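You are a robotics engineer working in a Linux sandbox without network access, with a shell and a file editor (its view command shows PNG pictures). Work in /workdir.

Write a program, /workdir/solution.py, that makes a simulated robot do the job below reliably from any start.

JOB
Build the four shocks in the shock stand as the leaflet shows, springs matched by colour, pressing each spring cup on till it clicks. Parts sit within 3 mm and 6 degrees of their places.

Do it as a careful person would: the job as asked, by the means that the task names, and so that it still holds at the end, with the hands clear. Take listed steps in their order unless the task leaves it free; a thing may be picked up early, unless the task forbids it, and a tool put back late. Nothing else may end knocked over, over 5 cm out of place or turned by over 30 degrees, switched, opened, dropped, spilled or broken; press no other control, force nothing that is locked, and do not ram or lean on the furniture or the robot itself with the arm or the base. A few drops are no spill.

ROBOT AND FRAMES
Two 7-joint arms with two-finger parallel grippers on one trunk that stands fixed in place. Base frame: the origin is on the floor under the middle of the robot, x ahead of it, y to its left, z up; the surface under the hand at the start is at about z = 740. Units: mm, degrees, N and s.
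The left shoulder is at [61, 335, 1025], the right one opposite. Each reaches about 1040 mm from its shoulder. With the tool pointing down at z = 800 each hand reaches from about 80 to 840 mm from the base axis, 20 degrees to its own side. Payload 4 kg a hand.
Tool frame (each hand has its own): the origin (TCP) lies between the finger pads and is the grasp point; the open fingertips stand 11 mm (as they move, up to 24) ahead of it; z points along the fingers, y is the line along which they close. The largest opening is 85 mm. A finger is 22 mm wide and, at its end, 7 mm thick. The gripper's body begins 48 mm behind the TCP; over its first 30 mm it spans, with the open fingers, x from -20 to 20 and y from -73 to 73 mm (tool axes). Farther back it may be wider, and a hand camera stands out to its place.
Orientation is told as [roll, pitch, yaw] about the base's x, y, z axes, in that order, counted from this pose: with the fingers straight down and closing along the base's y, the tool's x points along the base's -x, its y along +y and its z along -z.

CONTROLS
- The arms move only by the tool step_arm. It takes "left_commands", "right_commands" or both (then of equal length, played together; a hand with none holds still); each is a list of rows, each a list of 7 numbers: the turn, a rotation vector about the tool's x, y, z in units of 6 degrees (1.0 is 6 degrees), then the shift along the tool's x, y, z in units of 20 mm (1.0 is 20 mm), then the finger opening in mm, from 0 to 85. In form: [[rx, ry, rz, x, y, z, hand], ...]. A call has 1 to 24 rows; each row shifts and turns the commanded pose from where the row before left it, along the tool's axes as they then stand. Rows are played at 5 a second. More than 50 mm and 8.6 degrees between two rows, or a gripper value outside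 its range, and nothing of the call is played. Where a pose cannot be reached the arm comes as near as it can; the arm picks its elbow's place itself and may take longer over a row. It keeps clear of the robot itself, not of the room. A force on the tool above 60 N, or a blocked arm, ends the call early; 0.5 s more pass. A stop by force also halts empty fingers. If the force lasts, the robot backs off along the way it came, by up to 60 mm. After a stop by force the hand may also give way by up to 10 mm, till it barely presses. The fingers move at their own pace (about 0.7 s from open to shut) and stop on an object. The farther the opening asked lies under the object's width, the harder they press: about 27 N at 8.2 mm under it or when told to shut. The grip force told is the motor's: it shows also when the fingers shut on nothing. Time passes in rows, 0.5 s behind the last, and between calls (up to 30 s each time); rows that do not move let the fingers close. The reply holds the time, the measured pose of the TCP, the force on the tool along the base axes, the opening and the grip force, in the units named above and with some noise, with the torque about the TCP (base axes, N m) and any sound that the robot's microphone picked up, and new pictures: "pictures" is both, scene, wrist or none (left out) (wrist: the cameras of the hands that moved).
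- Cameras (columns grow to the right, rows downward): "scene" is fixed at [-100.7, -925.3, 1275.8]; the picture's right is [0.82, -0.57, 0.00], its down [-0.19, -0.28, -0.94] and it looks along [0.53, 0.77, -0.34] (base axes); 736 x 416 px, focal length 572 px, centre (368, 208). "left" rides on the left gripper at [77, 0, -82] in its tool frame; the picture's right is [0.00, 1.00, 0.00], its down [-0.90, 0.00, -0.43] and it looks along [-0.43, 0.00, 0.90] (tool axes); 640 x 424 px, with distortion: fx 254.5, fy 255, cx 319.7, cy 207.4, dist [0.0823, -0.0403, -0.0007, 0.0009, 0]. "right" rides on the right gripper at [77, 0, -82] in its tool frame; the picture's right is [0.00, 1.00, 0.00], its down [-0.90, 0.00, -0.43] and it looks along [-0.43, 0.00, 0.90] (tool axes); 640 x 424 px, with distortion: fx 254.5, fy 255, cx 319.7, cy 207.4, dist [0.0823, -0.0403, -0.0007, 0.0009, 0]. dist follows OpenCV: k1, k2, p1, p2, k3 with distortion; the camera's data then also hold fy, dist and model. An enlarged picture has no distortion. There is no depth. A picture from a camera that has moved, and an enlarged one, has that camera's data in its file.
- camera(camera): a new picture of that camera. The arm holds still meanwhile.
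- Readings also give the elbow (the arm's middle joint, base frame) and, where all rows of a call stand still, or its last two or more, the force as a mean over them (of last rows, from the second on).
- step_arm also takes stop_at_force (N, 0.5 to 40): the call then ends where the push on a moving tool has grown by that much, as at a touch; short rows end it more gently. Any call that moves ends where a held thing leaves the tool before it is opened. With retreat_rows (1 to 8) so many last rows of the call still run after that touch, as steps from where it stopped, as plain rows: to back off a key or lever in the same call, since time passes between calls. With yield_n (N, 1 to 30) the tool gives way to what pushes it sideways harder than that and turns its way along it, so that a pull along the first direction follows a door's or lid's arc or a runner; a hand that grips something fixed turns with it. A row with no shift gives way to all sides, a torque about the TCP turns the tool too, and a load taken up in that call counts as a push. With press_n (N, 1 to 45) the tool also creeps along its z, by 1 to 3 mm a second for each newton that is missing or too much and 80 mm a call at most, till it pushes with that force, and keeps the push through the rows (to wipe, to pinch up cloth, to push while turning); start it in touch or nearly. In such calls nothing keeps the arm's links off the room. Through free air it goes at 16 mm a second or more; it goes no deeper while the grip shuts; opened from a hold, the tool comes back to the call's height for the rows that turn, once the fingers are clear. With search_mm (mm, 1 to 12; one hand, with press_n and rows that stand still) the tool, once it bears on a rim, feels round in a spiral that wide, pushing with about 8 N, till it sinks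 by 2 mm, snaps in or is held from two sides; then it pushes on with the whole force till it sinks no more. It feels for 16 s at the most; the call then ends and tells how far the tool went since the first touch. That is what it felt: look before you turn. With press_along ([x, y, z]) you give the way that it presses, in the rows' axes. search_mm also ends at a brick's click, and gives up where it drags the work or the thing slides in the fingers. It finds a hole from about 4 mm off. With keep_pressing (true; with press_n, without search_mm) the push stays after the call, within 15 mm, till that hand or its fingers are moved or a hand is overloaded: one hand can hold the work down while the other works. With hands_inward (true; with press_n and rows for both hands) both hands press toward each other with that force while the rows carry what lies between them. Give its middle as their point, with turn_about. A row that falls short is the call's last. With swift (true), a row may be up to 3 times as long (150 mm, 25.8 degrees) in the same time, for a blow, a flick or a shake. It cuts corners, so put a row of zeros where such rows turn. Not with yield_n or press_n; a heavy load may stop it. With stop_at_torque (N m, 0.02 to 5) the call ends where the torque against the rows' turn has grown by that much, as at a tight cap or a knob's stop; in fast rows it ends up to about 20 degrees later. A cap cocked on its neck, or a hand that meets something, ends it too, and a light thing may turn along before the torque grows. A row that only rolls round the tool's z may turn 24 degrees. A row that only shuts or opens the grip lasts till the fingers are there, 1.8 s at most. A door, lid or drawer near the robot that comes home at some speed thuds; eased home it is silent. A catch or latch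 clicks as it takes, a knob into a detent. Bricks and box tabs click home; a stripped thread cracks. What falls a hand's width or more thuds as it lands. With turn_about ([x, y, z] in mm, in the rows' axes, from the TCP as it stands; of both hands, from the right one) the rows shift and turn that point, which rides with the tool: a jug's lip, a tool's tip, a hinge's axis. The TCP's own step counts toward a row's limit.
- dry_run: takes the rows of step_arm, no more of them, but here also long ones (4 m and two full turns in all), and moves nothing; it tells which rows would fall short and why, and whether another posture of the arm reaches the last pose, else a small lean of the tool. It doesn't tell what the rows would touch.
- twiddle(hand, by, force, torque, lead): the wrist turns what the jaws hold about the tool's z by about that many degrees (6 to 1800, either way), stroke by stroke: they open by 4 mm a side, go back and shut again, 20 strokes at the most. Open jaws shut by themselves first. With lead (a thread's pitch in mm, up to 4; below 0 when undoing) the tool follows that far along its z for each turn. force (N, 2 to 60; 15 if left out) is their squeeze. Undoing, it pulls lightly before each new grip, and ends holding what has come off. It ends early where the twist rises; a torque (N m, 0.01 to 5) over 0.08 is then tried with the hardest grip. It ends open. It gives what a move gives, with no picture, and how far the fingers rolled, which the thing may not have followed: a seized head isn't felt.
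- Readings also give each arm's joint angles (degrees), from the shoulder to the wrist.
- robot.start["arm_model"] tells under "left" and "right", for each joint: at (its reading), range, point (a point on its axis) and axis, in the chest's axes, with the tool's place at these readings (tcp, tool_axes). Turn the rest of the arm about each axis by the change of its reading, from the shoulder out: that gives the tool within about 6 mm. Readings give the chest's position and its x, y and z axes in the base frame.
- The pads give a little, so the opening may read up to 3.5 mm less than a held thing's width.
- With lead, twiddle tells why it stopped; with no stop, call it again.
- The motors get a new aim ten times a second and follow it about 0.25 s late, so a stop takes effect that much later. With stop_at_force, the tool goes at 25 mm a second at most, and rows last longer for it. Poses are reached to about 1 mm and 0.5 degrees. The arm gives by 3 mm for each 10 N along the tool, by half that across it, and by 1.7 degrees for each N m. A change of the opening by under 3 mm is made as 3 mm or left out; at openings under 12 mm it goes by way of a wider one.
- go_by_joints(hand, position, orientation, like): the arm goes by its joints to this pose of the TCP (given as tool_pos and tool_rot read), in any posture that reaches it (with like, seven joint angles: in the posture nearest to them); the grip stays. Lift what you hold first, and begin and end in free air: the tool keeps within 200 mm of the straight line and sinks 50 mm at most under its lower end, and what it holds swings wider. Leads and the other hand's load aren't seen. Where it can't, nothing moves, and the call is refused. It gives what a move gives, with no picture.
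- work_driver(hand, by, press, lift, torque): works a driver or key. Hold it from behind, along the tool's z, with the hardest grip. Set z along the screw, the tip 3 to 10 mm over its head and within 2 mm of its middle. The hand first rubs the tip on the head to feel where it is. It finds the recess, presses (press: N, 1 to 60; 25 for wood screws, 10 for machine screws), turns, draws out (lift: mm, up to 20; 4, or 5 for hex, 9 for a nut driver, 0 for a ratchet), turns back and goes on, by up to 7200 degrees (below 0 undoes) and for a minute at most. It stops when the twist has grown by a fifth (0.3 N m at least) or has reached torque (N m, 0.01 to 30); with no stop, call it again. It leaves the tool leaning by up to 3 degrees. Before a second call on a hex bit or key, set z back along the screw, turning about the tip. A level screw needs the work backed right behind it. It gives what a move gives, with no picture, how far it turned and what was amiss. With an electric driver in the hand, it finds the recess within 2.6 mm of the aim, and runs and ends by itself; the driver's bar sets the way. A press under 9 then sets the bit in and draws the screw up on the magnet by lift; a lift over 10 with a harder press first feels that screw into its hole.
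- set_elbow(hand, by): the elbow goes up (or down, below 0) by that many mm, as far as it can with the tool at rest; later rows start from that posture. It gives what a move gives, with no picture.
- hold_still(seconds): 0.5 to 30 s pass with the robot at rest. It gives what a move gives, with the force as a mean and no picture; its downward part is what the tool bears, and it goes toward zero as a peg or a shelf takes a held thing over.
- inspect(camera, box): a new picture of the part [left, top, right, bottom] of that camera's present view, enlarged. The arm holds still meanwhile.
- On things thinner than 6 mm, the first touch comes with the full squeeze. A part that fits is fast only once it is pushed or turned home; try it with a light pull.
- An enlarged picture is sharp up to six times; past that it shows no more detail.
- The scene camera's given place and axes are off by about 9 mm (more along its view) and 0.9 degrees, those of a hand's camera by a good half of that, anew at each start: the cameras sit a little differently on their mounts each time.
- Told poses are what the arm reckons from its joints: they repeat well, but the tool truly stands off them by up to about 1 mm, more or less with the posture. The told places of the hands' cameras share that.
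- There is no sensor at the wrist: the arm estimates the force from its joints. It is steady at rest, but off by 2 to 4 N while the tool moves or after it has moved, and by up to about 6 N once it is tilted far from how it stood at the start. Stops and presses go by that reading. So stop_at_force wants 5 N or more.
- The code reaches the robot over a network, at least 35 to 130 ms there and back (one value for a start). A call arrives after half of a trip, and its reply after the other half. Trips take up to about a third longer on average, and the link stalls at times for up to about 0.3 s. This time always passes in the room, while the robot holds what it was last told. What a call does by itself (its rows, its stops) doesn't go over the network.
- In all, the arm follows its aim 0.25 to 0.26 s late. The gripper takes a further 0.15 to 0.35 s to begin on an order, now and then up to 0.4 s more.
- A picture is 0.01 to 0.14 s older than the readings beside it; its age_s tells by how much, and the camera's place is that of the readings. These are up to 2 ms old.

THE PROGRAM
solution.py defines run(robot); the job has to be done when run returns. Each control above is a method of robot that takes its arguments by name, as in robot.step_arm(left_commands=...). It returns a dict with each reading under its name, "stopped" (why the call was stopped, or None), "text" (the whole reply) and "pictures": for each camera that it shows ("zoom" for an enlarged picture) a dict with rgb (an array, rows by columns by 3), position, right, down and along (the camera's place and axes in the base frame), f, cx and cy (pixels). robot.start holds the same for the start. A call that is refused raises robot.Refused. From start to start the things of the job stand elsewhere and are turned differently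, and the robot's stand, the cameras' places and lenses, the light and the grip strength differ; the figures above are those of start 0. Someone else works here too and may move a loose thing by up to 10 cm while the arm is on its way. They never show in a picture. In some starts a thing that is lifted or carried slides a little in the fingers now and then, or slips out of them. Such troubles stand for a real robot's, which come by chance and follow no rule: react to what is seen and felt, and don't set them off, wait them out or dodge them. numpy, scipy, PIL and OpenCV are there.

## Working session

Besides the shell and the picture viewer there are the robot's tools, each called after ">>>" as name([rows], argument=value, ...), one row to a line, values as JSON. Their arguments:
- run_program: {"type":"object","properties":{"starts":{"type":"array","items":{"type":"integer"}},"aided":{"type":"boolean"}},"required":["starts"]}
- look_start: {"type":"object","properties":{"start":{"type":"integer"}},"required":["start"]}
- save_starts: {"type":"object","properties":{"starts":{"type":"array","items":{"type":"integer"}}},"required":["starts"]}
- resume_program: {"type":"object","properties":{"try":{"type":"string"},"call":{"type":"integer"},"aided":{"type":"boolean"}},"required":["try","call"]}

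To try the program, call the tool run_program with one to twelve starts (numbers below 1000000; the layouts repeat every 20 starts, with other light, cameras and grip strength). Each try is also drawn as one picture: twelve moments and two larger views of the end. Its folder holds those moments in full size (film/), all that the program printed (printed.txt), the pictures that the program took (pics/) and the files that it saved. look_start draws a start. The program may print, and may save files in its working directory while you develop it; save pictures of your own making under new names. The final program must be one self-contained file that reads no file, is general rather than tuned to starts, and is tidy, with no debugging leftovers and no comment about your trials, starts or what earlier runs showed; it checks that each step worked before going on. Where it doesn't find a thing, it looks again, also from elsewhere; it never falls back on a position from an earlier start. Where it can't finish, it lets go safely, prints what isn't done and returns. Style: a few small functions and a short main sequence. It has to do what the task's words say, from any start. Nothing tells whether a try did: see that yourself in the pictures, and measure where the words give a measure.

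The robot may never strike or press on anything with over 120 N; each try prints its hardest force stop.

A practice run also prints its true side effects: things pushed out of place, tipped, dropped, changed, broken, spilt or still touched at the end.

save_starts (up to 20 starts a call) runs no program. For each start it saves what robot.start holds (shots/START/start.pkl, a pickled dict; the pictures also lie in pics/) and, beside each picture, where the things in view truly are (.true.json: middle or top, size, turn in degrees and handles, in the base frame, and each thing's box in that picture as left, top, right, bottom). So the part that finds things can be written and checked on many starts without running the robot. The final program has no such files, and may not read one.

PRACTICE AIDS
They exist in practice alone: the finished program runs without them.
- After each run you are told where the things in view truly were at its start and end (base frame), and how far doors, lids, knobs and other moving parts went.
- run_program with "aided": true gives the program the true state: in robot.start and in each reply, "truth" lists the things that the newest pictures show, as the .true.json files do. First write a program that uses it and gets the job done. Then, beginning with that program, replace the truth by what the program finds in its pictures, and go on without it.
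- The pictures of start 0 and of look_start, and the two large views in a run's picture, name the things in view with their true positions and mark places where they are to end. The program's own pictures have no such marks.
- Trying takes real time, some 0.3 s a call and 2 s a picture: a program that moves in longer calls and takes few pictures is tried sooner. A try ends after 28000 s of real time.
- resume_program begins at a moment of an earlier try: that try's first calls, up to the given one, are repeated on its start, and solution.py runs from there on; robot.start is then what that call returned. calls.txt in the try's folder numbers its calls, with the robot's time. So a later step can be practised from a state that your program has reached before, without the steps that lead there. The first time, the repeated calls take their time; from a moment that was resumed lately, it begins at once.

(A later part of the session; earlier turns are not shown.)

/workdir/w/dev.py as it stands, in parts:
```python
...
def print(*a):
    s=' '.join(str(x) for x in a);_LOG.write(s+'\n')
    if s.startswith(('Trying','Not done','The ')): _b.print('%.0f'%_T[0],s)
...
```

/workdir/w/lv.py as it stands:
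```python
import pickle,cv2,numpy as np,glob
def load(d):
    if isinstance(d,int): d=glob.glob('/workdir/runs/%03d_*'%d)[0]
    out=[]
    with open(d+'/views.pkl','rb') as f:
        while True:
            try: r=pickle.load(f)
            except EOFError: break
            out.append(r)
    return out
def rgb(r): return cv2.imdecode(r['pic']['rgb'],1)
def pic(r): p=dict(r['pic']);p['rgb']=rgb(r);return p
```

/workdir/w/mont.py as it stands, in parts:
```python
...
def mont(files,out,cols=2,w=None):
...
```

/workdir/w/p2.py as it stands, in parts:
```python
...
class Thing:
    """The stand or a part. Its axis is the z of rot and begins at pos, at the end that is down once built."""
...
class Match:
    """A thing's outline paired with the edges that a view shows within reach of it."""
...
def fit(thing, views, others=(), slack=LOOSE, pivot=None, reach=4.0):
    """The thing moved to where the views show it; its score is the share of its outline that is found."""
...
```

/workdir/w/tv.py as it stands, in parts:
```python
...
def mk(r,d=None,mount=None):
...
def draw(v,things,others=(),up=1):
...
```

>>> run_program(starts=[22], aided=true)

```text
start 22: the program ran to its end; ended at 616 s after 367 calls; force stops 3, the hardest at 79 N; side effects: none; picture: runs/009_start22/film.png
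truly, at the start (base frame, mm): shock stand middle [493.0, 53.0, 757.0], turned -101.0 degrees; short shock absorber middle [522.0, 406.0, 764.0], turned 80.0 degrees; long shock absorber middle [523.0, 359.0, 764.0], turned 80.0 degrees; long shock absorber middle [515.0, 313.0, 764.0], turned 80.0 degrees; short shock absorber middle [498.0, 270.0, 764.0], turned 80.0 degrees; long coil spring middle [571.0, -103.0, 782.0], turned 70.0 degrees; short coil spring middle [550.0, -147.0, 773.0], turned -90.0 degrees; short coil spring middle [550.0, -193.0, 773.0], turned -90.0 degrees; long coil spring middle [550.0, -239.0, 782.0], turned -90.0 degrees; spring cup middle [490.0, -101.0, 752.0], turned -90.0 degrees; spring cup middle [490.0, -147.0, 752.0], turned -90.0 degrees; spring cup middle [490.0, -193.0, 752.0], turned -90.0 degrees; spring cup middle [490.0, -239.0, 752.0], turned -90.0 degrees; notched board middle [520.0, 336.0, 752.0], turned -100.0 degrees; peg board middle [520.0, -170.0, 751.0], turned -90.0 degrees; leaflet middle [778.0, 112.0, 873.0], turned -82.0 degrees
truly, at the end (base frame, mm): shock stand middle [491.0, 53.0, 757.0], turned -102.0 degrees; short shock absorber middle [658.0, 41.0, 750.0], turned -12.0 degrees; long shock absorber middle [357.0, 286.0, 750.0], turned -3.0 degrees; long shock absorber middle [485.0, 84.0, 783.0], turned 1.0 degrees; short shock absorber middle [505.0, 118.0, 806.0], turned -101.0 degrees; long coil spring middle [571.0, -103.0, 782.0], turned 70.0 degrees; short coil spring middle [550.0, -147.0, 773.0], turned -90.0 degrees; short coil spring middle [550.0, -193.0, 773.0], turned -90.0 degrees; long coil spring middle [550.0, -239.0, 782.0], turned -90.0 degrees; spring cup middle [490.0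, -101.0, 752.0], turned -90.0 degrees; spring cup middle [490.0, -147.0, 752.0], turned -90.0 degrees; spring cup middle [490.0, -193.0, 752.0], turned -90.0 degrees; spring cup middle [490.0, -239.0, 752.0], turned -90.0 degrees; notched board middle [521.0, 339.0, 752.0], turned -100.0 degrees; peg board middle [520.0, -170.0, 751.0], turned -90.0 degrees; sensor plug middle [634.0, 585.0, 746.0], turned 90.0 degrees
269 Trying again: the shock is not in its seat.
320 Trying again: the shock is not seen in the fingers.
325 Trying again: the shock is not seen in the fingers.
400 Trying again: the shock is not in its seat.
470 Trying again: the shock is not seen in the fingers.
482 Trying again: the shock did not come to rest over its seat.
572 The left arm keeps its posture: it found no way there; nothing moved
572 Trying again: the left arm fell short.
587 Trying again: the second hand did not get to the shock.
587 Not done, 2 of 12 parts are in: a shock could not be put in.
```

```bash
cd /workdir; head -120 runs/009_start22/log.txt | cut -c1-210
```

```text
        travel 3.1 left [ 400.  420. 1040.] w76 D477 lean0 q [-18   7  -4 100   1  73 104]
        travel 6.3 right [ 400. -420. 1040.] w76 D479 lean0 q [-55  11 -48  99   9  74  95]
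        travel 9.5 left [ 410.    45.5 1032. ] w129 D554 lean0 q [ 24  22 -22  84   8  76  44]
        travel 11.7 left [ 520.    45.5 1032. ] w122 D629 lean0 q [ 22  34 -20  64  11  84  51]
        travel 17.8 left [520.4  56.4 867. ] w57 D559 lean0 q [ 13  45 -32  81  25  61 104]
        travel 22.4 left [495.2  70.1 947. ] w127 D560 lean0 q [ 20  33 -17  82  10  66  45]
        travel 26.6 left [473.8  51.1 867. ] w200 D524 lean0 q [ 34  36   1  91   0  53 -20]
        travel 30.7 left [484.3  24.4 897. ] w272 D556 lean0 q [ 47  37  19  84 -13  62 -82]
CAL left [ 0.9  3.7 10.2  0.2  0.4  0.5] err [ 1.   0.4 -0. ] tilt 0/0 yaw -101.5 v6
        travel 39.2 left [ 520.   338.9 1032. ] w89 D558 lean0 q [-6 22 -7 82  2 76 89]
        travel 40.8 left [ 410.   338.9 1032. ] w89 D472 lean0 q [ -8   7  -8 101   1  71  90]
  scan [480.  313.4 755. ] 160 v6 cpu 5.7 
      shock orange 0.63 at [516.6 312.7 765.1] ax [ 99 -17   0] err [ 1.6 -0.3  1.1] tilt 90/90 
      shock orange 0.56 at [525.1 357.7 763.7] ax [ 99 -16   0] err [ 2.1 -1.3 -0.3] tilt 90/90 
      shock blue 0.54 at [500.1 269.3 762. ] ax [ 98 -18   0] err [ 2.1 -0.7 -2. ] tilt 90/90 
      shock blue 0.39 at [523.8 404.3 764.7] ax [ 99 -16   0] err [ 1.8 -1.7  0.7] tilt 90/90
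        travel 47.7 left [ 400.  420. 1040.] w76 D477 lean0 q [-17   7  -2 100   0  73 105]
        travel 51.3 right [ 410.    27.9 1032. ] w135 D596 lean0 q [ 20  34 -48  73  25  83  25]
        travel 53.5 right [ 520.    27.9 1032. ] w128 D667 lean0 q [ 21  46 -45  51  30  93  36]
        travel 59.5 right [510.9  45.  867. ] w57 D610 lean0 q [ 16  58 -56  69  47  75  94]
        travel 63.9 right [488.   27.7 947. ] w128 D608 lean0 q [ 19  45 -44  69  30  77  31]
        travel 67.6 right [463.9  43.3 867. ] w200 D575 lean0 q [ 29  45 -26  78  20  62 -36]
        travel 71.5 right [470.4  71.3 897. ] w272 D606 lean0 q [ 40  43  -9  71   6  66 -96]
CAL right [ 6.3 -1.2 -5.5 -0.3 -0.2 -0. ] err [-0.2 -0.7 -0. ] tilt 0/0 yaw -101.4 v14
        travel 80.5 right [ 410.  -233.2 1032. ] w106 D484 lean0 q [-19  12 -43  99   9  72  64]
        travel 82.8 right [ 520.  -233.2 1032. ] w102 D569 lean0 q [-13  28 -41  79  18  80  63]
  scan [ 480.  -207.7  755. ] 160 v14 cpu 4.1 
      spring blue 0.96 at [ 549.9 -147.6  773.7] ax [  0   0 100] err [-0.1 -0.6  0.7] tilt 0/0 
      spring blue 0.93 at [ 549.8 -193.5  773.5] ax [  0   0 100] err [-0.2 -0.5  0.5] tilt 0/0 
      spring orange 0.89 at [ 550.1 -239.8  781.6] ax [  0   0 100] err [ 0.1 -0.8 -0.4] tilt 0/0 
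      cup dark 0.84 at [ 489.8 -101.7  752.2] ax [  0   0 100] err [-0.2 -0.7  0.2] tilt 0/0 
      cup dark 0.81 at [ 489.9 -147.8  751.4] ax [  0   0 100] err [-0.1 -0.8 -0.6] tilt 0/0 
      cup dark 0.80 at [ 490.  -193.8  752.3] ax [  0   0 100] err [-0.  -0.8  0.3] tilt 0/0 
      spring orange 0.78 at [ 571.8 -103.5  778.5] ax [  0   0 100] err [ 0.8 -0.5 -3.5] tilt 0/0 
      cup dark 0.63 at [ 490.4 -241.6  751.9] ax [  2 -46  89] err [ 0.4 -2.6 -0.1] tilt 27/0
        travel 88.8 right [ 400. -420. 1040.] w76 D479 lean0 q [-48  10 -39  99   6  73  98]
        travel 90.6 left [430.1 311.3 916.3] w93 D422 lean0 q [ -4  18  -8 111   3  51  84]
        travel 92.8 left [540.1 311.3 916.3] w92 D521 lean0 q [-3 30 -8 91  4 59 84]
  scan [500.1 269.3 755. ] 85 v16 cpu 5.4 
      shock orange 0.76 at [516.9 313.9 762.6] ax [ 99 -17   0] err [ 1.9  0.9 -1.4] tilt 90/90 
      shock blue 0.72 at [499.9 270.3 762.3] ax [ 98 -18   0] err [ 1.9  0.3 -1.7] tilt 90/90 
      cup dark 0.43 at [572.7 356.4 747.9] ax [-29   5  96] err [ 82.7 457.4  -4.1] tilt 17/0
  pick left shock blue 0.72 at [499.9 270.3 762.3] ax [ 98 -18   0] heldax [100.   0.   0.] yaw 170 cpu 0.0
        travel 101.9 left [491.  271.9 916.3] w178 D480 lean0 q [ 16  25  13 101  -7  55   9]
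    fit pick v18 shock blue 0.65 at [498.4 270.1 761.7] ax [ 98 -18   1] moved [-1.4 -0.1 -0.6] 0.6 err [ 0.4  0.1 -2.3] tilt 89/90
    feel 106.5 left goal [489.5 271.7 776.5] off [0.3 0.1 0.6] F -0.1
  closed 108.9 left 19.3 F 0.1 grip 27.8
  handover shock blue 0.65 at [430.   0. 965.] ax [  0 -71  71] heldax [   0.    0. -100.] cpu 0.2
        travel 115.1 left [430.   17.1 969.7] w130 D418 lean44 q [ -8  26 -30 112 -49  40 109]
    fit measure_held v19 shock blue 0.85 at [430.8   1.1 963.3] ax [  0 -71  70] moved [ 0.   1.2 -0.8] 0.4 err [ 0.8 -0.9 -2.7] tilt 45/45
        travel 118.3 right [ 430.7  -91.2 1054.2] w123 D447 lean45 q [-37  23 -54 106 -33  54  96]
    feel 121.7 right goal [ 430.8  -41.3 1005. ] off [-0.3  0.4  0.4] F 0.1
  closed 124.2 right 8.7 F 1.4 grip 27.9
        travel 130.6 left [ 400.  420. 1040.] w76 D477 lean0 q [-25   8 -12 100   1  73 104]
        travel 134.2 right [ 505.2  117.2 1015.1] w236 D703 lean0 q [ 49  49  12  37  -9  95 -53]
    fit renew_stand v20 stand both 0.87 at [493.2  52.6 757. ] ax [  0   0 100] moved [0.4 0.2 0. ] 0.0 err [ 0.2 -0.4 -0. ] tilt 0/0
    fit measure_held v21 shock blue 0.76 at [506.2 116.1 955.8] ax [  0  -1 100] moved [ 0.2 -0.6 -0.3] 0.6 err [-1.8 -0.9 -1.2] tilt 0/0
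        travel 135.6 right [ 505.   118.6 1015.5] w236 D704 lean0 q [ 49  50  13  36  -9  96 -53]
        travel 138.5 right [505.  118.6 902.5] w236 D664 lean0 q [ 50  51  12  54  -9  76 -52]
    fit renew_stand v22 stand both 0.85 at [493.1  52.2 757. ] ax [  0   0 100] moved [-0.2 -0.4  0. ] 0.0 err [ 0.1 -0.8 -0. ] tilt 0/0
    fit measure_held v23 shock blue 0.60 at [506.6 117.5 843.7] ax [ -1   0 100] moved [-0.2 -0.9 -0.2] 0.2 err [-1.4 -0.5 -1.3] tilt 0/0
    fit measure_held v23 shock blue 0.23 at [513.1 114.7 845.1] ax [-17   4  98] moved [ 0.2 -2.5  0.5] 2.1 err [ 5.1 -3.3  0.1] tilt 10/0
    fit measure_held v23 shock blue 0.28 at [500.  119.9 844.9] ax [16 -3 99] moved [-0.7  0.2  0.7] 1.3 err [-8.   1.9 -0.1] tilt 9/0
    fit measure_held v23 shock blue 0.32 at [515.2 114.5 846.3] ax [-25   7  97] moved [-3.5 -1.5  0.2] 2.1 err [ 7.2 -3.5  1.3] tilt 15/0
    fit measure_held v23 shock blue 0.60 at [506.8 117.5 844.2] ax [  0   0 100] moved [12.  -3.5 -1.1] 16.0 err [-1.2 -0.5 -0.8] tilt 0/0
    fit measure_held v23 shock blue 0.56 at [505.4 118.  841.4] ax [ -2   1 100] moved [-1.4 -0.4  3.4] 1.0 err [-2.6 -0.  -3.6] tilt 1/0
    fit measure_held v23 shock blue 0.06 at [511.7 117.1 839. ] ax [-10  12  99] moved [-1.1 -0.1  0.5] 6.2 err [ 3.7 -0.9 -6. ] tilt 9/0
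    fit measure_held v23 shock blue 0.59 at [505.6 117.9 841.8] ax [ -1   0 100] moved [ 4.9 -1.8  3.6] 8.6 err [-2.4 -0.1 -3.2] tilt 1/0
    fit measure_held v23 shock blue 0.25 at [515.6 114.6 841.4] ax [-25   9  96] moved [-3.2 -1.3  1.4] 2.4 err [ 7.6 -3.4 -3.6] tilt 15/0
    fit measure_held v23 shock blue 0.00 at [492.6 121.6 839.1] ax [32 -9 94] moved [-2.2  0.7 -0.2] 3.6 err [-15.4   3.6  -5.9] tilt 19/0
    fit measure_held v23 shock blue 0.58 at [508.  117.  846.6] ax [  0  -1 100] moved [ 1.2 -1.4 -3.3] 0.6 err [-0.  -1.   1.6] tilt 1/0
    fit measure_held v23 shock blue 0.38 at [514.8 114.7 849.8] ax [-16   5  99] moved [ 2.  -2.4 -0.8] 1.9 err [ 6.8 -3.3  4.8] tilt 10/0
    fit measure_held v23 shock blue 0.31 at [501.8 119.1 848.5] ax [17 -4 99] moved [ 1.1 -0.6 -1.7] 2.0 err [-6.2  1.1  3.5] tilt 10/0
    fit measure_held v23 shock blue 0.50 at [516.8 114.2 850.2] ax [-22   8  97] moved [-2.  -1.7 -1.8] 3.4 err [ 8.8 -3.8  5.2] tilt 14/0
    fit measure_held v23 shock blue 0.24 at [505.8 117.9 847.8] ax [  8  -2 100] moved [11.1 -3.  -3.5] 11.0 err [-2.2 -0.1  2.8] tilt 5/0
    fit measure_held v23 shock blue 0.12 at [504.6 118.3 832.9] ax [  3   0 100] moved [-2.2 -0.1  0.9] 2.2 err [ -3.4   0.3 -12.1] tilt 2/0
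    fit measure_held v23 shock blue 0.12 at [513.4 116.2 832.3] ax [-12   9  99] moved [ 0.5 -1.  -0.3] 3.8 err [  5.4  -1.8 -12.7] tilt 9/0
    fit measure_held v23 shock blue 0.14 at [505.6 118.6 832.9] ax [  6   1 100] moved [ 4.9 -1.1  0.7] 4.7 err [ -2.4   0.6 -12.1] tilt 4/0
    fit measure_held v23 shock blue 0.09 at [515.3 116.3 834.1] ax [-18  13  97] moved [-3.5  0.4  0. ] 7.0 err [  7.3  -1.7 -10.9] tilt 13/0
    fit measure_held v23 shock blue 0.00 at [487.8 122.3 834.7] ax [38 -8 92] moved [-6.9  1.3  1.4] 7.1 err [-20.2   4.3 -10.3] tilt 23/0
        travel 141.4 right [505.2 119.  902.7] w236 D664 lean0 q [ 50  51  12  53  -9  77 -52]
    feel 145.1 right goal [505.2 119.  863.6] off [-0.6  0.   0.7] F 4.0
    fit is_seated v24 shock blue 0.87 at [506.1 117.  805.8] ax [  0   0 100] moved [ 0.1  0.1 -0.2] 0.1 err [ 0.1 -1.  -0.2] tilt 0/0
DONE 149.2 shock -66
        travel 153.1 right [ 400. -420. 1040.] w76 D479 lean0 q [-56  12 -49  99   9  74  95]
        travel 155.3 left [453.8 446.3 916.3] w74 D456 lean0 q [-24  23 -10 104   5  53 102]
        travel 156.7 left [563.8 446.3 916.3] w77 D553 lean0 q [-19  35 -10  83   6  63  98]
  scan [523.8 404.3 755. ] 85 v25 cpu 4.4 
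      shock blue 0.70 at [524.3 406.  762.2] ax [ 98 -18   0] err [ 1.3  0.  -1.8] tilt 90/90 
      shock orange 0.62 at [524.7 358.8 760.7] ax [ 98 -18   0] err [ 1.7 -0.2 -3.3] tilt 90/90 
      spring orange 0.38 at [480.3 301.9 748.3] ax [-45  89   0] err [-90.7 404.9 -33.7] tilt 90/0
  pick left shock blue 0.70 at [524.3 406.  762.2] ax [ 98 -18   0] heldax [100.   0.   0.] yaw 170 cpu 0.0
        travel 164.1 left [515.4 407.6 916.3] w160 D503 lean0 q [-2 28 11 95 -6 58 26]
    fit pick v27 shock blue 0.77 at [522.8 406.1 761.7] ax [ 98 -18   1] moved [-1.5  0.1 -0.5] 0.5 err [-0.2  0.1 -2.3] tilt 89/90
    feel 168.7 left goal [513.9 407.7 776.6] off [-0.  -0.3  0.2] F -0.2
  closed 171.1 left 19.3 F 0.7 grip 27.8
  handover shock blue 0.77 at [430.   0. 965.] ax [  0 -71  71] heldax [   0.    0. -100.] cpu 0.2
        travel 177.4 left [430.   16.8 970. ] w130 D417 lean44 q [-12  27 -35 112 -46  39 106]
    fit measure_held v28 shock blue 0.84 at [429.3   1.2 964.9] ax [  0 -71  71] moved [ 0.   0.8 -1.1] 0.2 err [ 1.3 -0.8 -2.1] tilt 45/45
        travel 180.7 right [ 428.7  -90.3 1056.6] w123 D447 lean44 q [-42  25 -62 106 -27  52  90]
    feel 183.9 right goal [ 429.   -40.8 1007. ] off [-0.3  0.  -0.3] F 0.0
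  closed 186.2 right 8.7 F 0.8 grip 27.9
        travel 192.4 left [ 400.  420. 1040.] w76 D477 lean0 q [-29   8 -16 100   2  73 102]
        travel 196.1 right [ 497.    73.9 1015.6] w234 D670 lean0 q [ 42  42  -3  51   3  87 -55]
    fit renew_stand v29 stand both 0.87 at [493.4  52.3 757. ] ax [  0   0 100] moved [0.4 0.1 0. ] 0.0 err [ 0.4 -0.7 -0. ] tilt 0/0
    fit measure_held v30 shock blue 0.76 at [496.4  72.7 955.6] ax [  4  -1 100] moved [-1.2 -0.6 -0.9] 2.7 err [-1.6 -1.3 -1.4] tilt 2/2
        travel 197.7 right [ 495.9   75.6 1016.5] w234 D665 lean2 q [ 43  41  -3  52   4  86 -56]
        travel 199.8 right [495.9  75.6 903.5] w234 D622 lean2 q [ 43  44  -2  67   5  68 -58]
    fit renew_stand v31 stand both 0.86 at [493.1  52.4 757. ] ax [  0   0 100] moved [-0.3  0.   0. ] 0.0 err [ 0.1 -0.6 -0. ] tilt 0/0
    fit measure_held v32 shock blue 0.60 at [498.1  74.1 843.3] ax [  0   0 100] moved [-0.4 -0.6 -0.2] 0.1 err [-0.9 -0.9 -1.7] tilt 0/1
    fit measure_held v32 shock blue 0.26 at [503.8  71.9 844.4] ax [-16   2  99] moved [-0.8 -1.5  0.2] 0.8 err [ 4.8 -3.1 -0.6] tilt 9/1
    fit measure_held v32 shock blue 0.47 at [496.1  74.9 844.5] ax [  6  -1 100] moved [ 3.9 -0.9  0.7] 4.0 err [-2.9 -0.1 -0.5] tilt 4/1
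    fit measure_held v32 shock blue 0.26 at [503.9  71.9 844.2] ax [-16   3  99] moved [-6.8 -0.4 -1.5] 6.7 err [ 4.9 -3.1 -0.8] tilt 10/1
    fit measure_held v32 shock blue 0.42 at [496.1  74.7 844.7] ax [  7  -1 100] moved [10.  -2.4 -0.2] 11.8 err [-2.9 -0.3 -0.3] tilt 4/1
    fit measure_held v32 shock blue 0.58 at [496.9  74.5 840.7] ax [ -2   1 100] moved [-1.6 -0.1  3.2] 0.7 err [-2.1 -0.5 -4.3] tilt 1/1
    fit measure_held v32 shock blue 0.25 at [502.3  72.4 840.1] ax [-16   3  99] moved [-2.4 -1.   1.9] 1.4 err [ 3.3 -2.6 -4.9] tilt 10/1
    fit measure_held v32 shock blue 0.17 at [494.5  73.9 837.3] ax [ 8 -6 99] moved [ 2.3 -2.  -0.5] 3.2 err [-4.5 -1.1 -7.7] tilt 6/1
    fit measure_held v32 shock blue 0.20 at [506.3  71.7 840.9] ax [-23   6  97] moved [-4.5 -0.5  1.1] 3.0 err [ 7.3 -3.3 -4.1] tilt 14/1
    fit measure_held v32 shock blue 0.00 at [484.8  77.8 838.5] ax [31 -7 95] moved [-1.3  0.7 -0.4] 2.9 err [-14.2   2.8  -6.5] tilt 19/1
    fit measure_held v32 shock blue 0.60 at [499.5  73.6 846.5] ax [  1  -1 100] moved [ 1.  -1.1 -3.1] 0.8 err [ 0.5 -1.4  1.5] tilt 1/1
```

```bash
cd /workdir; cat > w/lg.py <<'E'
import sys,glob,re
d=glob.glob('/workdir/runs/'+sys.argv[1]+'*')[0];a=float(sys.argv[2]) if len(sys.argv)>2 else 0;b=float(sys.argv[3]) if len(sys.argv)>3 else 1e9
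trav=len(sys.argv)>4;t=0;out=[];last=None
for l in open(d+'/log.txt'):
    l=l.rstrip();m=re.match(r'\s*(travel|feel|closed|DONE|!) ([\d.]+)',l)
    if m:t=float(m.group(2))
    if not a<=t<=b or (l.lstrip().startswith('travel') and not trav):continue
    m=re.match(r'\s*fit (\w+) (v\d+) \w+ \w+ ([\d.]+)',l)
    if m and last and last[:2]==m.groups()[:2]:
        if float(m.group(3))>float(last[2]): out[-1]=l+' *';last=m.groups()
        continue
    last=m.groups() if m else None;out.append(l)
for l in out: print(re.sub(r'\[ +','[',re.sub(r'(?<=\S)  +',' ',l))[:200])
E
python3 w/lg.py 009 200 420
```

```text
    feel 206.1 right goal [495.9 76.2 864.7] off [0.3 0.2 0.2] F 2.8
    fit is_seated v33 shock blue 0.83 at [497.2 73.7 805.8] ax [0 0 100] moved [-0.2 -0.2 -0.2] 0.3 err [-0.8 -1.3 -0.2] tilt 0/0
DONE 209.7 shock -22
  scan [524.7 358.8 755. ] 85 v34 cpu 3.0
      shock orange 0.75 at [516.9 313.8 762.2] ax [98 -18 0] err [1.9 -0.2 -1.8] tilt 90/90
      shock orange 0.69 at [525.2 359.8 762. ] ax [98 -18 0] err [2.2 -0.2 -2. ] tilt 90/90
  pick left shock orange 0.69 at [525.2 359.8 762. ] ax [98 -18 0] heldax [100. 0. 0.] yaw 170 cpu 0.0
    fit pick v36 shock orange 0.69 at [524.1 359.9 761.7] ax [98 -18 0] moved [-1.2 0.2 -0.2] 0.3 err [1.1 -0.1 -2.3] tilt 90/90
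    feel 227.8 left goal [506.4 363.2 776.6] off [-0.3 -0.3 -0.1] F 0.0
  closed 230.2 left 19.3 F 0.8 grip 28.3
  handover shock orange 0.69 at [430. 0. 965.] ax [0 -71 71] heldax [0. 0. -100.] cpu 0.3
    fit measure_held v37 shock orange 0.82 at [428.9 1.7 965.7] ax [-1 -70 71] moved [0.5 1.2 -0.5] 0.2 err [0.9 -0.3 -1.3] tilt 45/45
    feel 242.9 right goal [428.6 -46.6 1014.3] off [-0.5 -0.5 0.2] F 1.1
  closed 245.2 right 8.7 F 1.0 grip 28.0
    fit renew_stand v38 stand both 0.80 at [493.6 52.2 757. ] ax [0 0 100] moved [0.5 -0.1 0. ] 0.0 err [0.6 -0.8 -0. ] tilt 0/0
    fit measure_held v39 shock orange 0.72 at [489.6 29.7 964.2] ax [-1 0 100] moved [0.1 -0.8 -1.1] 0.2 err [-1.4 -1.3 -0.8] tilt 1/1
    fit renew_stand v40 stand both 0.83 at [493. 52.2 757. ] ax [0 0 100] moved [-0.6 -0. 0. ] 0.0 err [0. -0.8 -0. ] tilt 0/0
    fit measure_held v41 shock orange 0.55 at [489.9 30.7 853. ] ax [0 0 100] moved [-0.2 -0.6 -0.3] 0.1 err [-1.1 -0.3 -1. ] tilt 0/0
    feel 265.6 right goal [489.1 32.2 882.9] off [-0.3 -0.5 0.6] F 3.2
    fit is_seated v42 shock orange 0.40 at [488.6 30.4 814.7] ax [0 0 100] moved [-0.1 -0.3 -0.3] 0.2 err [-0.4 -0.6 -0.3] tilt 0/0
Trying again: the shock is not in its seat.
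  scan [516.9 313.8 755. ] 85 v43 cpu 3.1
      shock orange 0.64 at [517.3 315.4 762.6] ax [98 -18 0] err [2.3 0.4 -1.4] tilt 90/90
  pick left shock orange 0.64 at [517.3 315.4 762.6] ax [98 -18 0] heldax [100. 0. 0.] yaw 170 cpu 0.0
    fit pick v45 shock orange 0.73 at [516.1 315.6 761.9] ax [98 -18 1] moved [-1.2 0.2 -0.7] 0.6 err [1.1 0.6 -2.1] tilt 89/90
    feel 287.9 left goal [498.4 318.9 776.8] off [0.3 -0.9 1.1] F 1.0
  closed 290.1 left 19.3 F -0.6 grip 27.4
  handover shock orange 0.73 at [430. 0. 965.] ax [0 -71 71] heldax [0. 0. -100.] cpu 0.2
    fit measure_held v46 shock orange 0.82 at [429.8 1.9 963.3] ax [0 -71 70] moved [0.8 1.7 -0.3] 0.3 err [0.8 -0.1 -1.7] tilt 45/46
    feel 302.2 right goal [429.8 -47. 1011.3] off [-0.9 -0.4 0.2] F 1.0
  closed 304.8 right 8.7 F 1.6 grip 27.9
    fit renew_stand v47 stand both 0.80 at [493.7 52.4 757. ] ax [0 0 100] moved [0.6 0.2 0. ] 0.0 err [0.7 -0.6 -0. ] tilt 0/0
    fit measure_held v48 shock orange 0.72 at [490.2 29.7 964. ] ax [-1 0 100] moved [0.2 -1.1 -0.9] 0.4 err [-0.8 -0.3 -1. ] tilt 1/1
     ! 317.8 right [497. 36.4 963.9] F -9.7 w 8.7 stopped in row 3 (right hand): the force on the tool passed its limit at 79 N (the readings are from after the stop); the commanded pose is now the me
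     ! 319.7 right [489.9 32.2 921.1] F 0.2 w 8.7 thud
    fit renew_stand v49 stand both 0.57 at [493. 52.1 757. ] ax [0 0 100] moved [-0.7 -0.3 0. ] 0.0 err [0. -0.9 -0. ] tilt 0/0
    fit measure_held v50 shock orange 0.41 at [493.5 31.7 847.2] ax [-11 3 99] moved [-3.4 2.4 1.1] 1.8 err [31.5 -4.3 -16.8] tilt 6/46 *
Trying again: the shock is not seen in the fingers.
    fit renew_stand v51 stand both 0.69 at [493.3 52.4 757. ] ax [0 0 100] moved [0.3 0.3 0. ] 0.0 err [0.3 -0.6 -0. ] tilt 0/0
    fit measure_held v52 shock orange 0.41 at [505.7 29.6 971.4] ax [-29 4 96] moved [2.9 2.4 -0.7] 1.6 err [44.7 -7.4 -5.6] tilt 17/46 *
Trying again: the shock is not seen in the fingers.
    feel 339.1 right goal [361.1 -299.2 864.6] off [0.1 0.1 0. ] F 0.5
     ! 340.5 right [361.3 -299. 864.5] F 1.7 w 22.7 thud
  scan [360.5 -300. 755. ] 85 v53 cpu 3.0
      shock orange 0.72 at [387.2 -305.1 749.2] ax [98 -18 -10] err [1.2 -1.1 -0.8] tilt 96/95
  pick right shock orange 0.72 at [387.2 -305.1 749.2] ax [98 -18 -10] heldax [100. 0. 0.] yaw 169 cpu 0.0
    fit pick v55 shock orange 0.59 at [386.4 -305.2 748.9] ax [98 -19 -8] moved [-0.8 -0.1 -0.3] 1.2 err [0.4 -1.2 -1.1] tilt 95/95
    feel 359.2 right goal [369.9 -302.1 765.1] off [-0.5 0.4 -0.3] F 1.8
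  closed 361.7 right 18.8 F 1.7 grip 27.4
  handover shock orange 0.59 at [430. 0. 965.] ax [0 71 71] heldax [0. 0. -100.] cpu 0.3
    fit measure_held v56 shock orange 0.84 at [430. -0.9 962.6] ax [0 72 70] moved [0.1 -0.7 -1.1] 1.0 err [0. 0.1 -2.4] tilt 46/45
    feel 375.1 left goal [429.8 48.3 1010.3] off [-0.7 -0. -0.7] F 1.8
  closed 377.5 left 8.7 F 0.9 grip 27.6
    fit renew_stand v57 stand both 0.63 at [494.4 52.9 757. ] ax [0 0 100] moved [1.1 0.5 0. ] 0.0 err [1.4 -0.1 -0. ] tilt 0/0
    fit measure_held v58 shock orange 0.76 at [489.3 30.4 964.7] ax [0 1 100] moved [0.9 -0.2 -0.4] 0.4 err [-0.7 0.4 -1.3] tilt 1/1
    fit renew_stand v59 stand both 0.56 at [493.9 53.1 757. ] ax [0 0 100] moved [-0.5 0.3 0. ] 0.0 err [0.9 0.1 -0. ] tilt 0/0
    fit measure_held v60 shock orange 0.57 at [489. 31.6 852.3] ax [1 0 100] moved [0.2 -0. -0.1] 0.3 err [0. 0.6 -1.7] tilt 0/1
    feel 396.0 left goal [487.5 32. 882.6] off [-0.1 -0.7 0.4] F 0.0
    fit is_seated v61 shock orange 0.33 at [489.2 31.9 814.8] ax [0 0 100] moved [-0.1 0.3 -0.2] 0.2 err [0.2 -0.1 -0.2] tilt 0/0
Trying again: the shock is not in its seat.
  scan [480. 53.1 755. ] 160 v62 cpu 5.1
      shock orange 0.78 at [612.3 30.2 747.2] ax [98 19 -11] err [2.3 -0.8 -2.8] tilt 96/95
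      cup dark 0.71 at [490.1 -103.2 751.7] ax [-1 -25 97] err [0.1 -2.2 -0.3] tilt 15/0
      spring orange 0.41 at [577.6 -125.8 754.1] ax [-25 95 18] err [6.6 -22.8 -27.9] tilt 80/0
  scan [612.3 30.2 755. ] 85 v64 cpu 3.7
      shock orange 0.70 at [611.1 30.5 750. ] ax [97 19 -12] err [1.1 -0.5 -0. ] tilt 97/95
  pick left shock orange 0.70 at [611.1 30.5 750. ] ax [97 19 -12] heldax [99. 0. 14.] yaw -169 cpu 0.0
```

```bash
cd /workdir/w; cat > sv.py <<'E'
# show logged fits: sv.py run view... (refit with the present code)
from tv import *
def fits(d):
    out=[]
    with open(d+'/fits.pkl','rb') as f:
        while True:
            try: out.append(pickle.load(f))
            except EOFError: return out
if __name__=='__main__':
    d=glob.glob('/workdir/runs/'+sys.argv[1]+'*')[0];L=load(d);F=fits(d);ims=[]
    for i in map(int,sys.argv[2:]):
        v=mk(L[i]);c=[f for f in F if f[1][-1]==i]
        if not c: ims.append(draw(v,[]));continue
        who,vs,t,oth,slack,pivot,reach,r=max(c,key=lambda f:f[-1]['score']);oth=[Thing(**o) for o in oth]
        f=fit(Thing(**t),[mk(L[k]) for k in vs],oth,slack,pivot,reach);print(i,who,round(r['score'],2),round(f.score,2),f.middle-Thing(**r).middle,{k:x.tolist() for k,x in Match(f,v,oth,1.5).tally.items()})
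        ims.append(draw(v,[f],oth))
    mont(ims,'/workdir/w/a.png',3 if len(ims)>4 else 2,640)
E
python3 sv.py 009 33 42 61 39 41 23
```

```text
33 is_seated 0.83 0.83 [0. 0. 0.] {'blue': [0, 0], 'dark': [50, 55]}
42 is_seated 0.4 0.4 [0. 0. 0.] {'orange': [10, 20], 'dark': [63, 63]}
61 is_seated 0.33 0.33 [0. 0. 0.] {'orange': [8, 19], 'dark': [61, 64]}
39 measure_held 0.72 0.72 [0. 0. 0.] {'orange': [34, 42], 'dark': [18, 18]}
41 measure_held 0.55 0.55 [0. 0. 0.] {'orange': [26, 42], 'dark': [16, 18]}
23 measure_held 0.6 0.6 [0. 0. 0.] {'blue': [29, 43], 'dark': [16, 17]}
```

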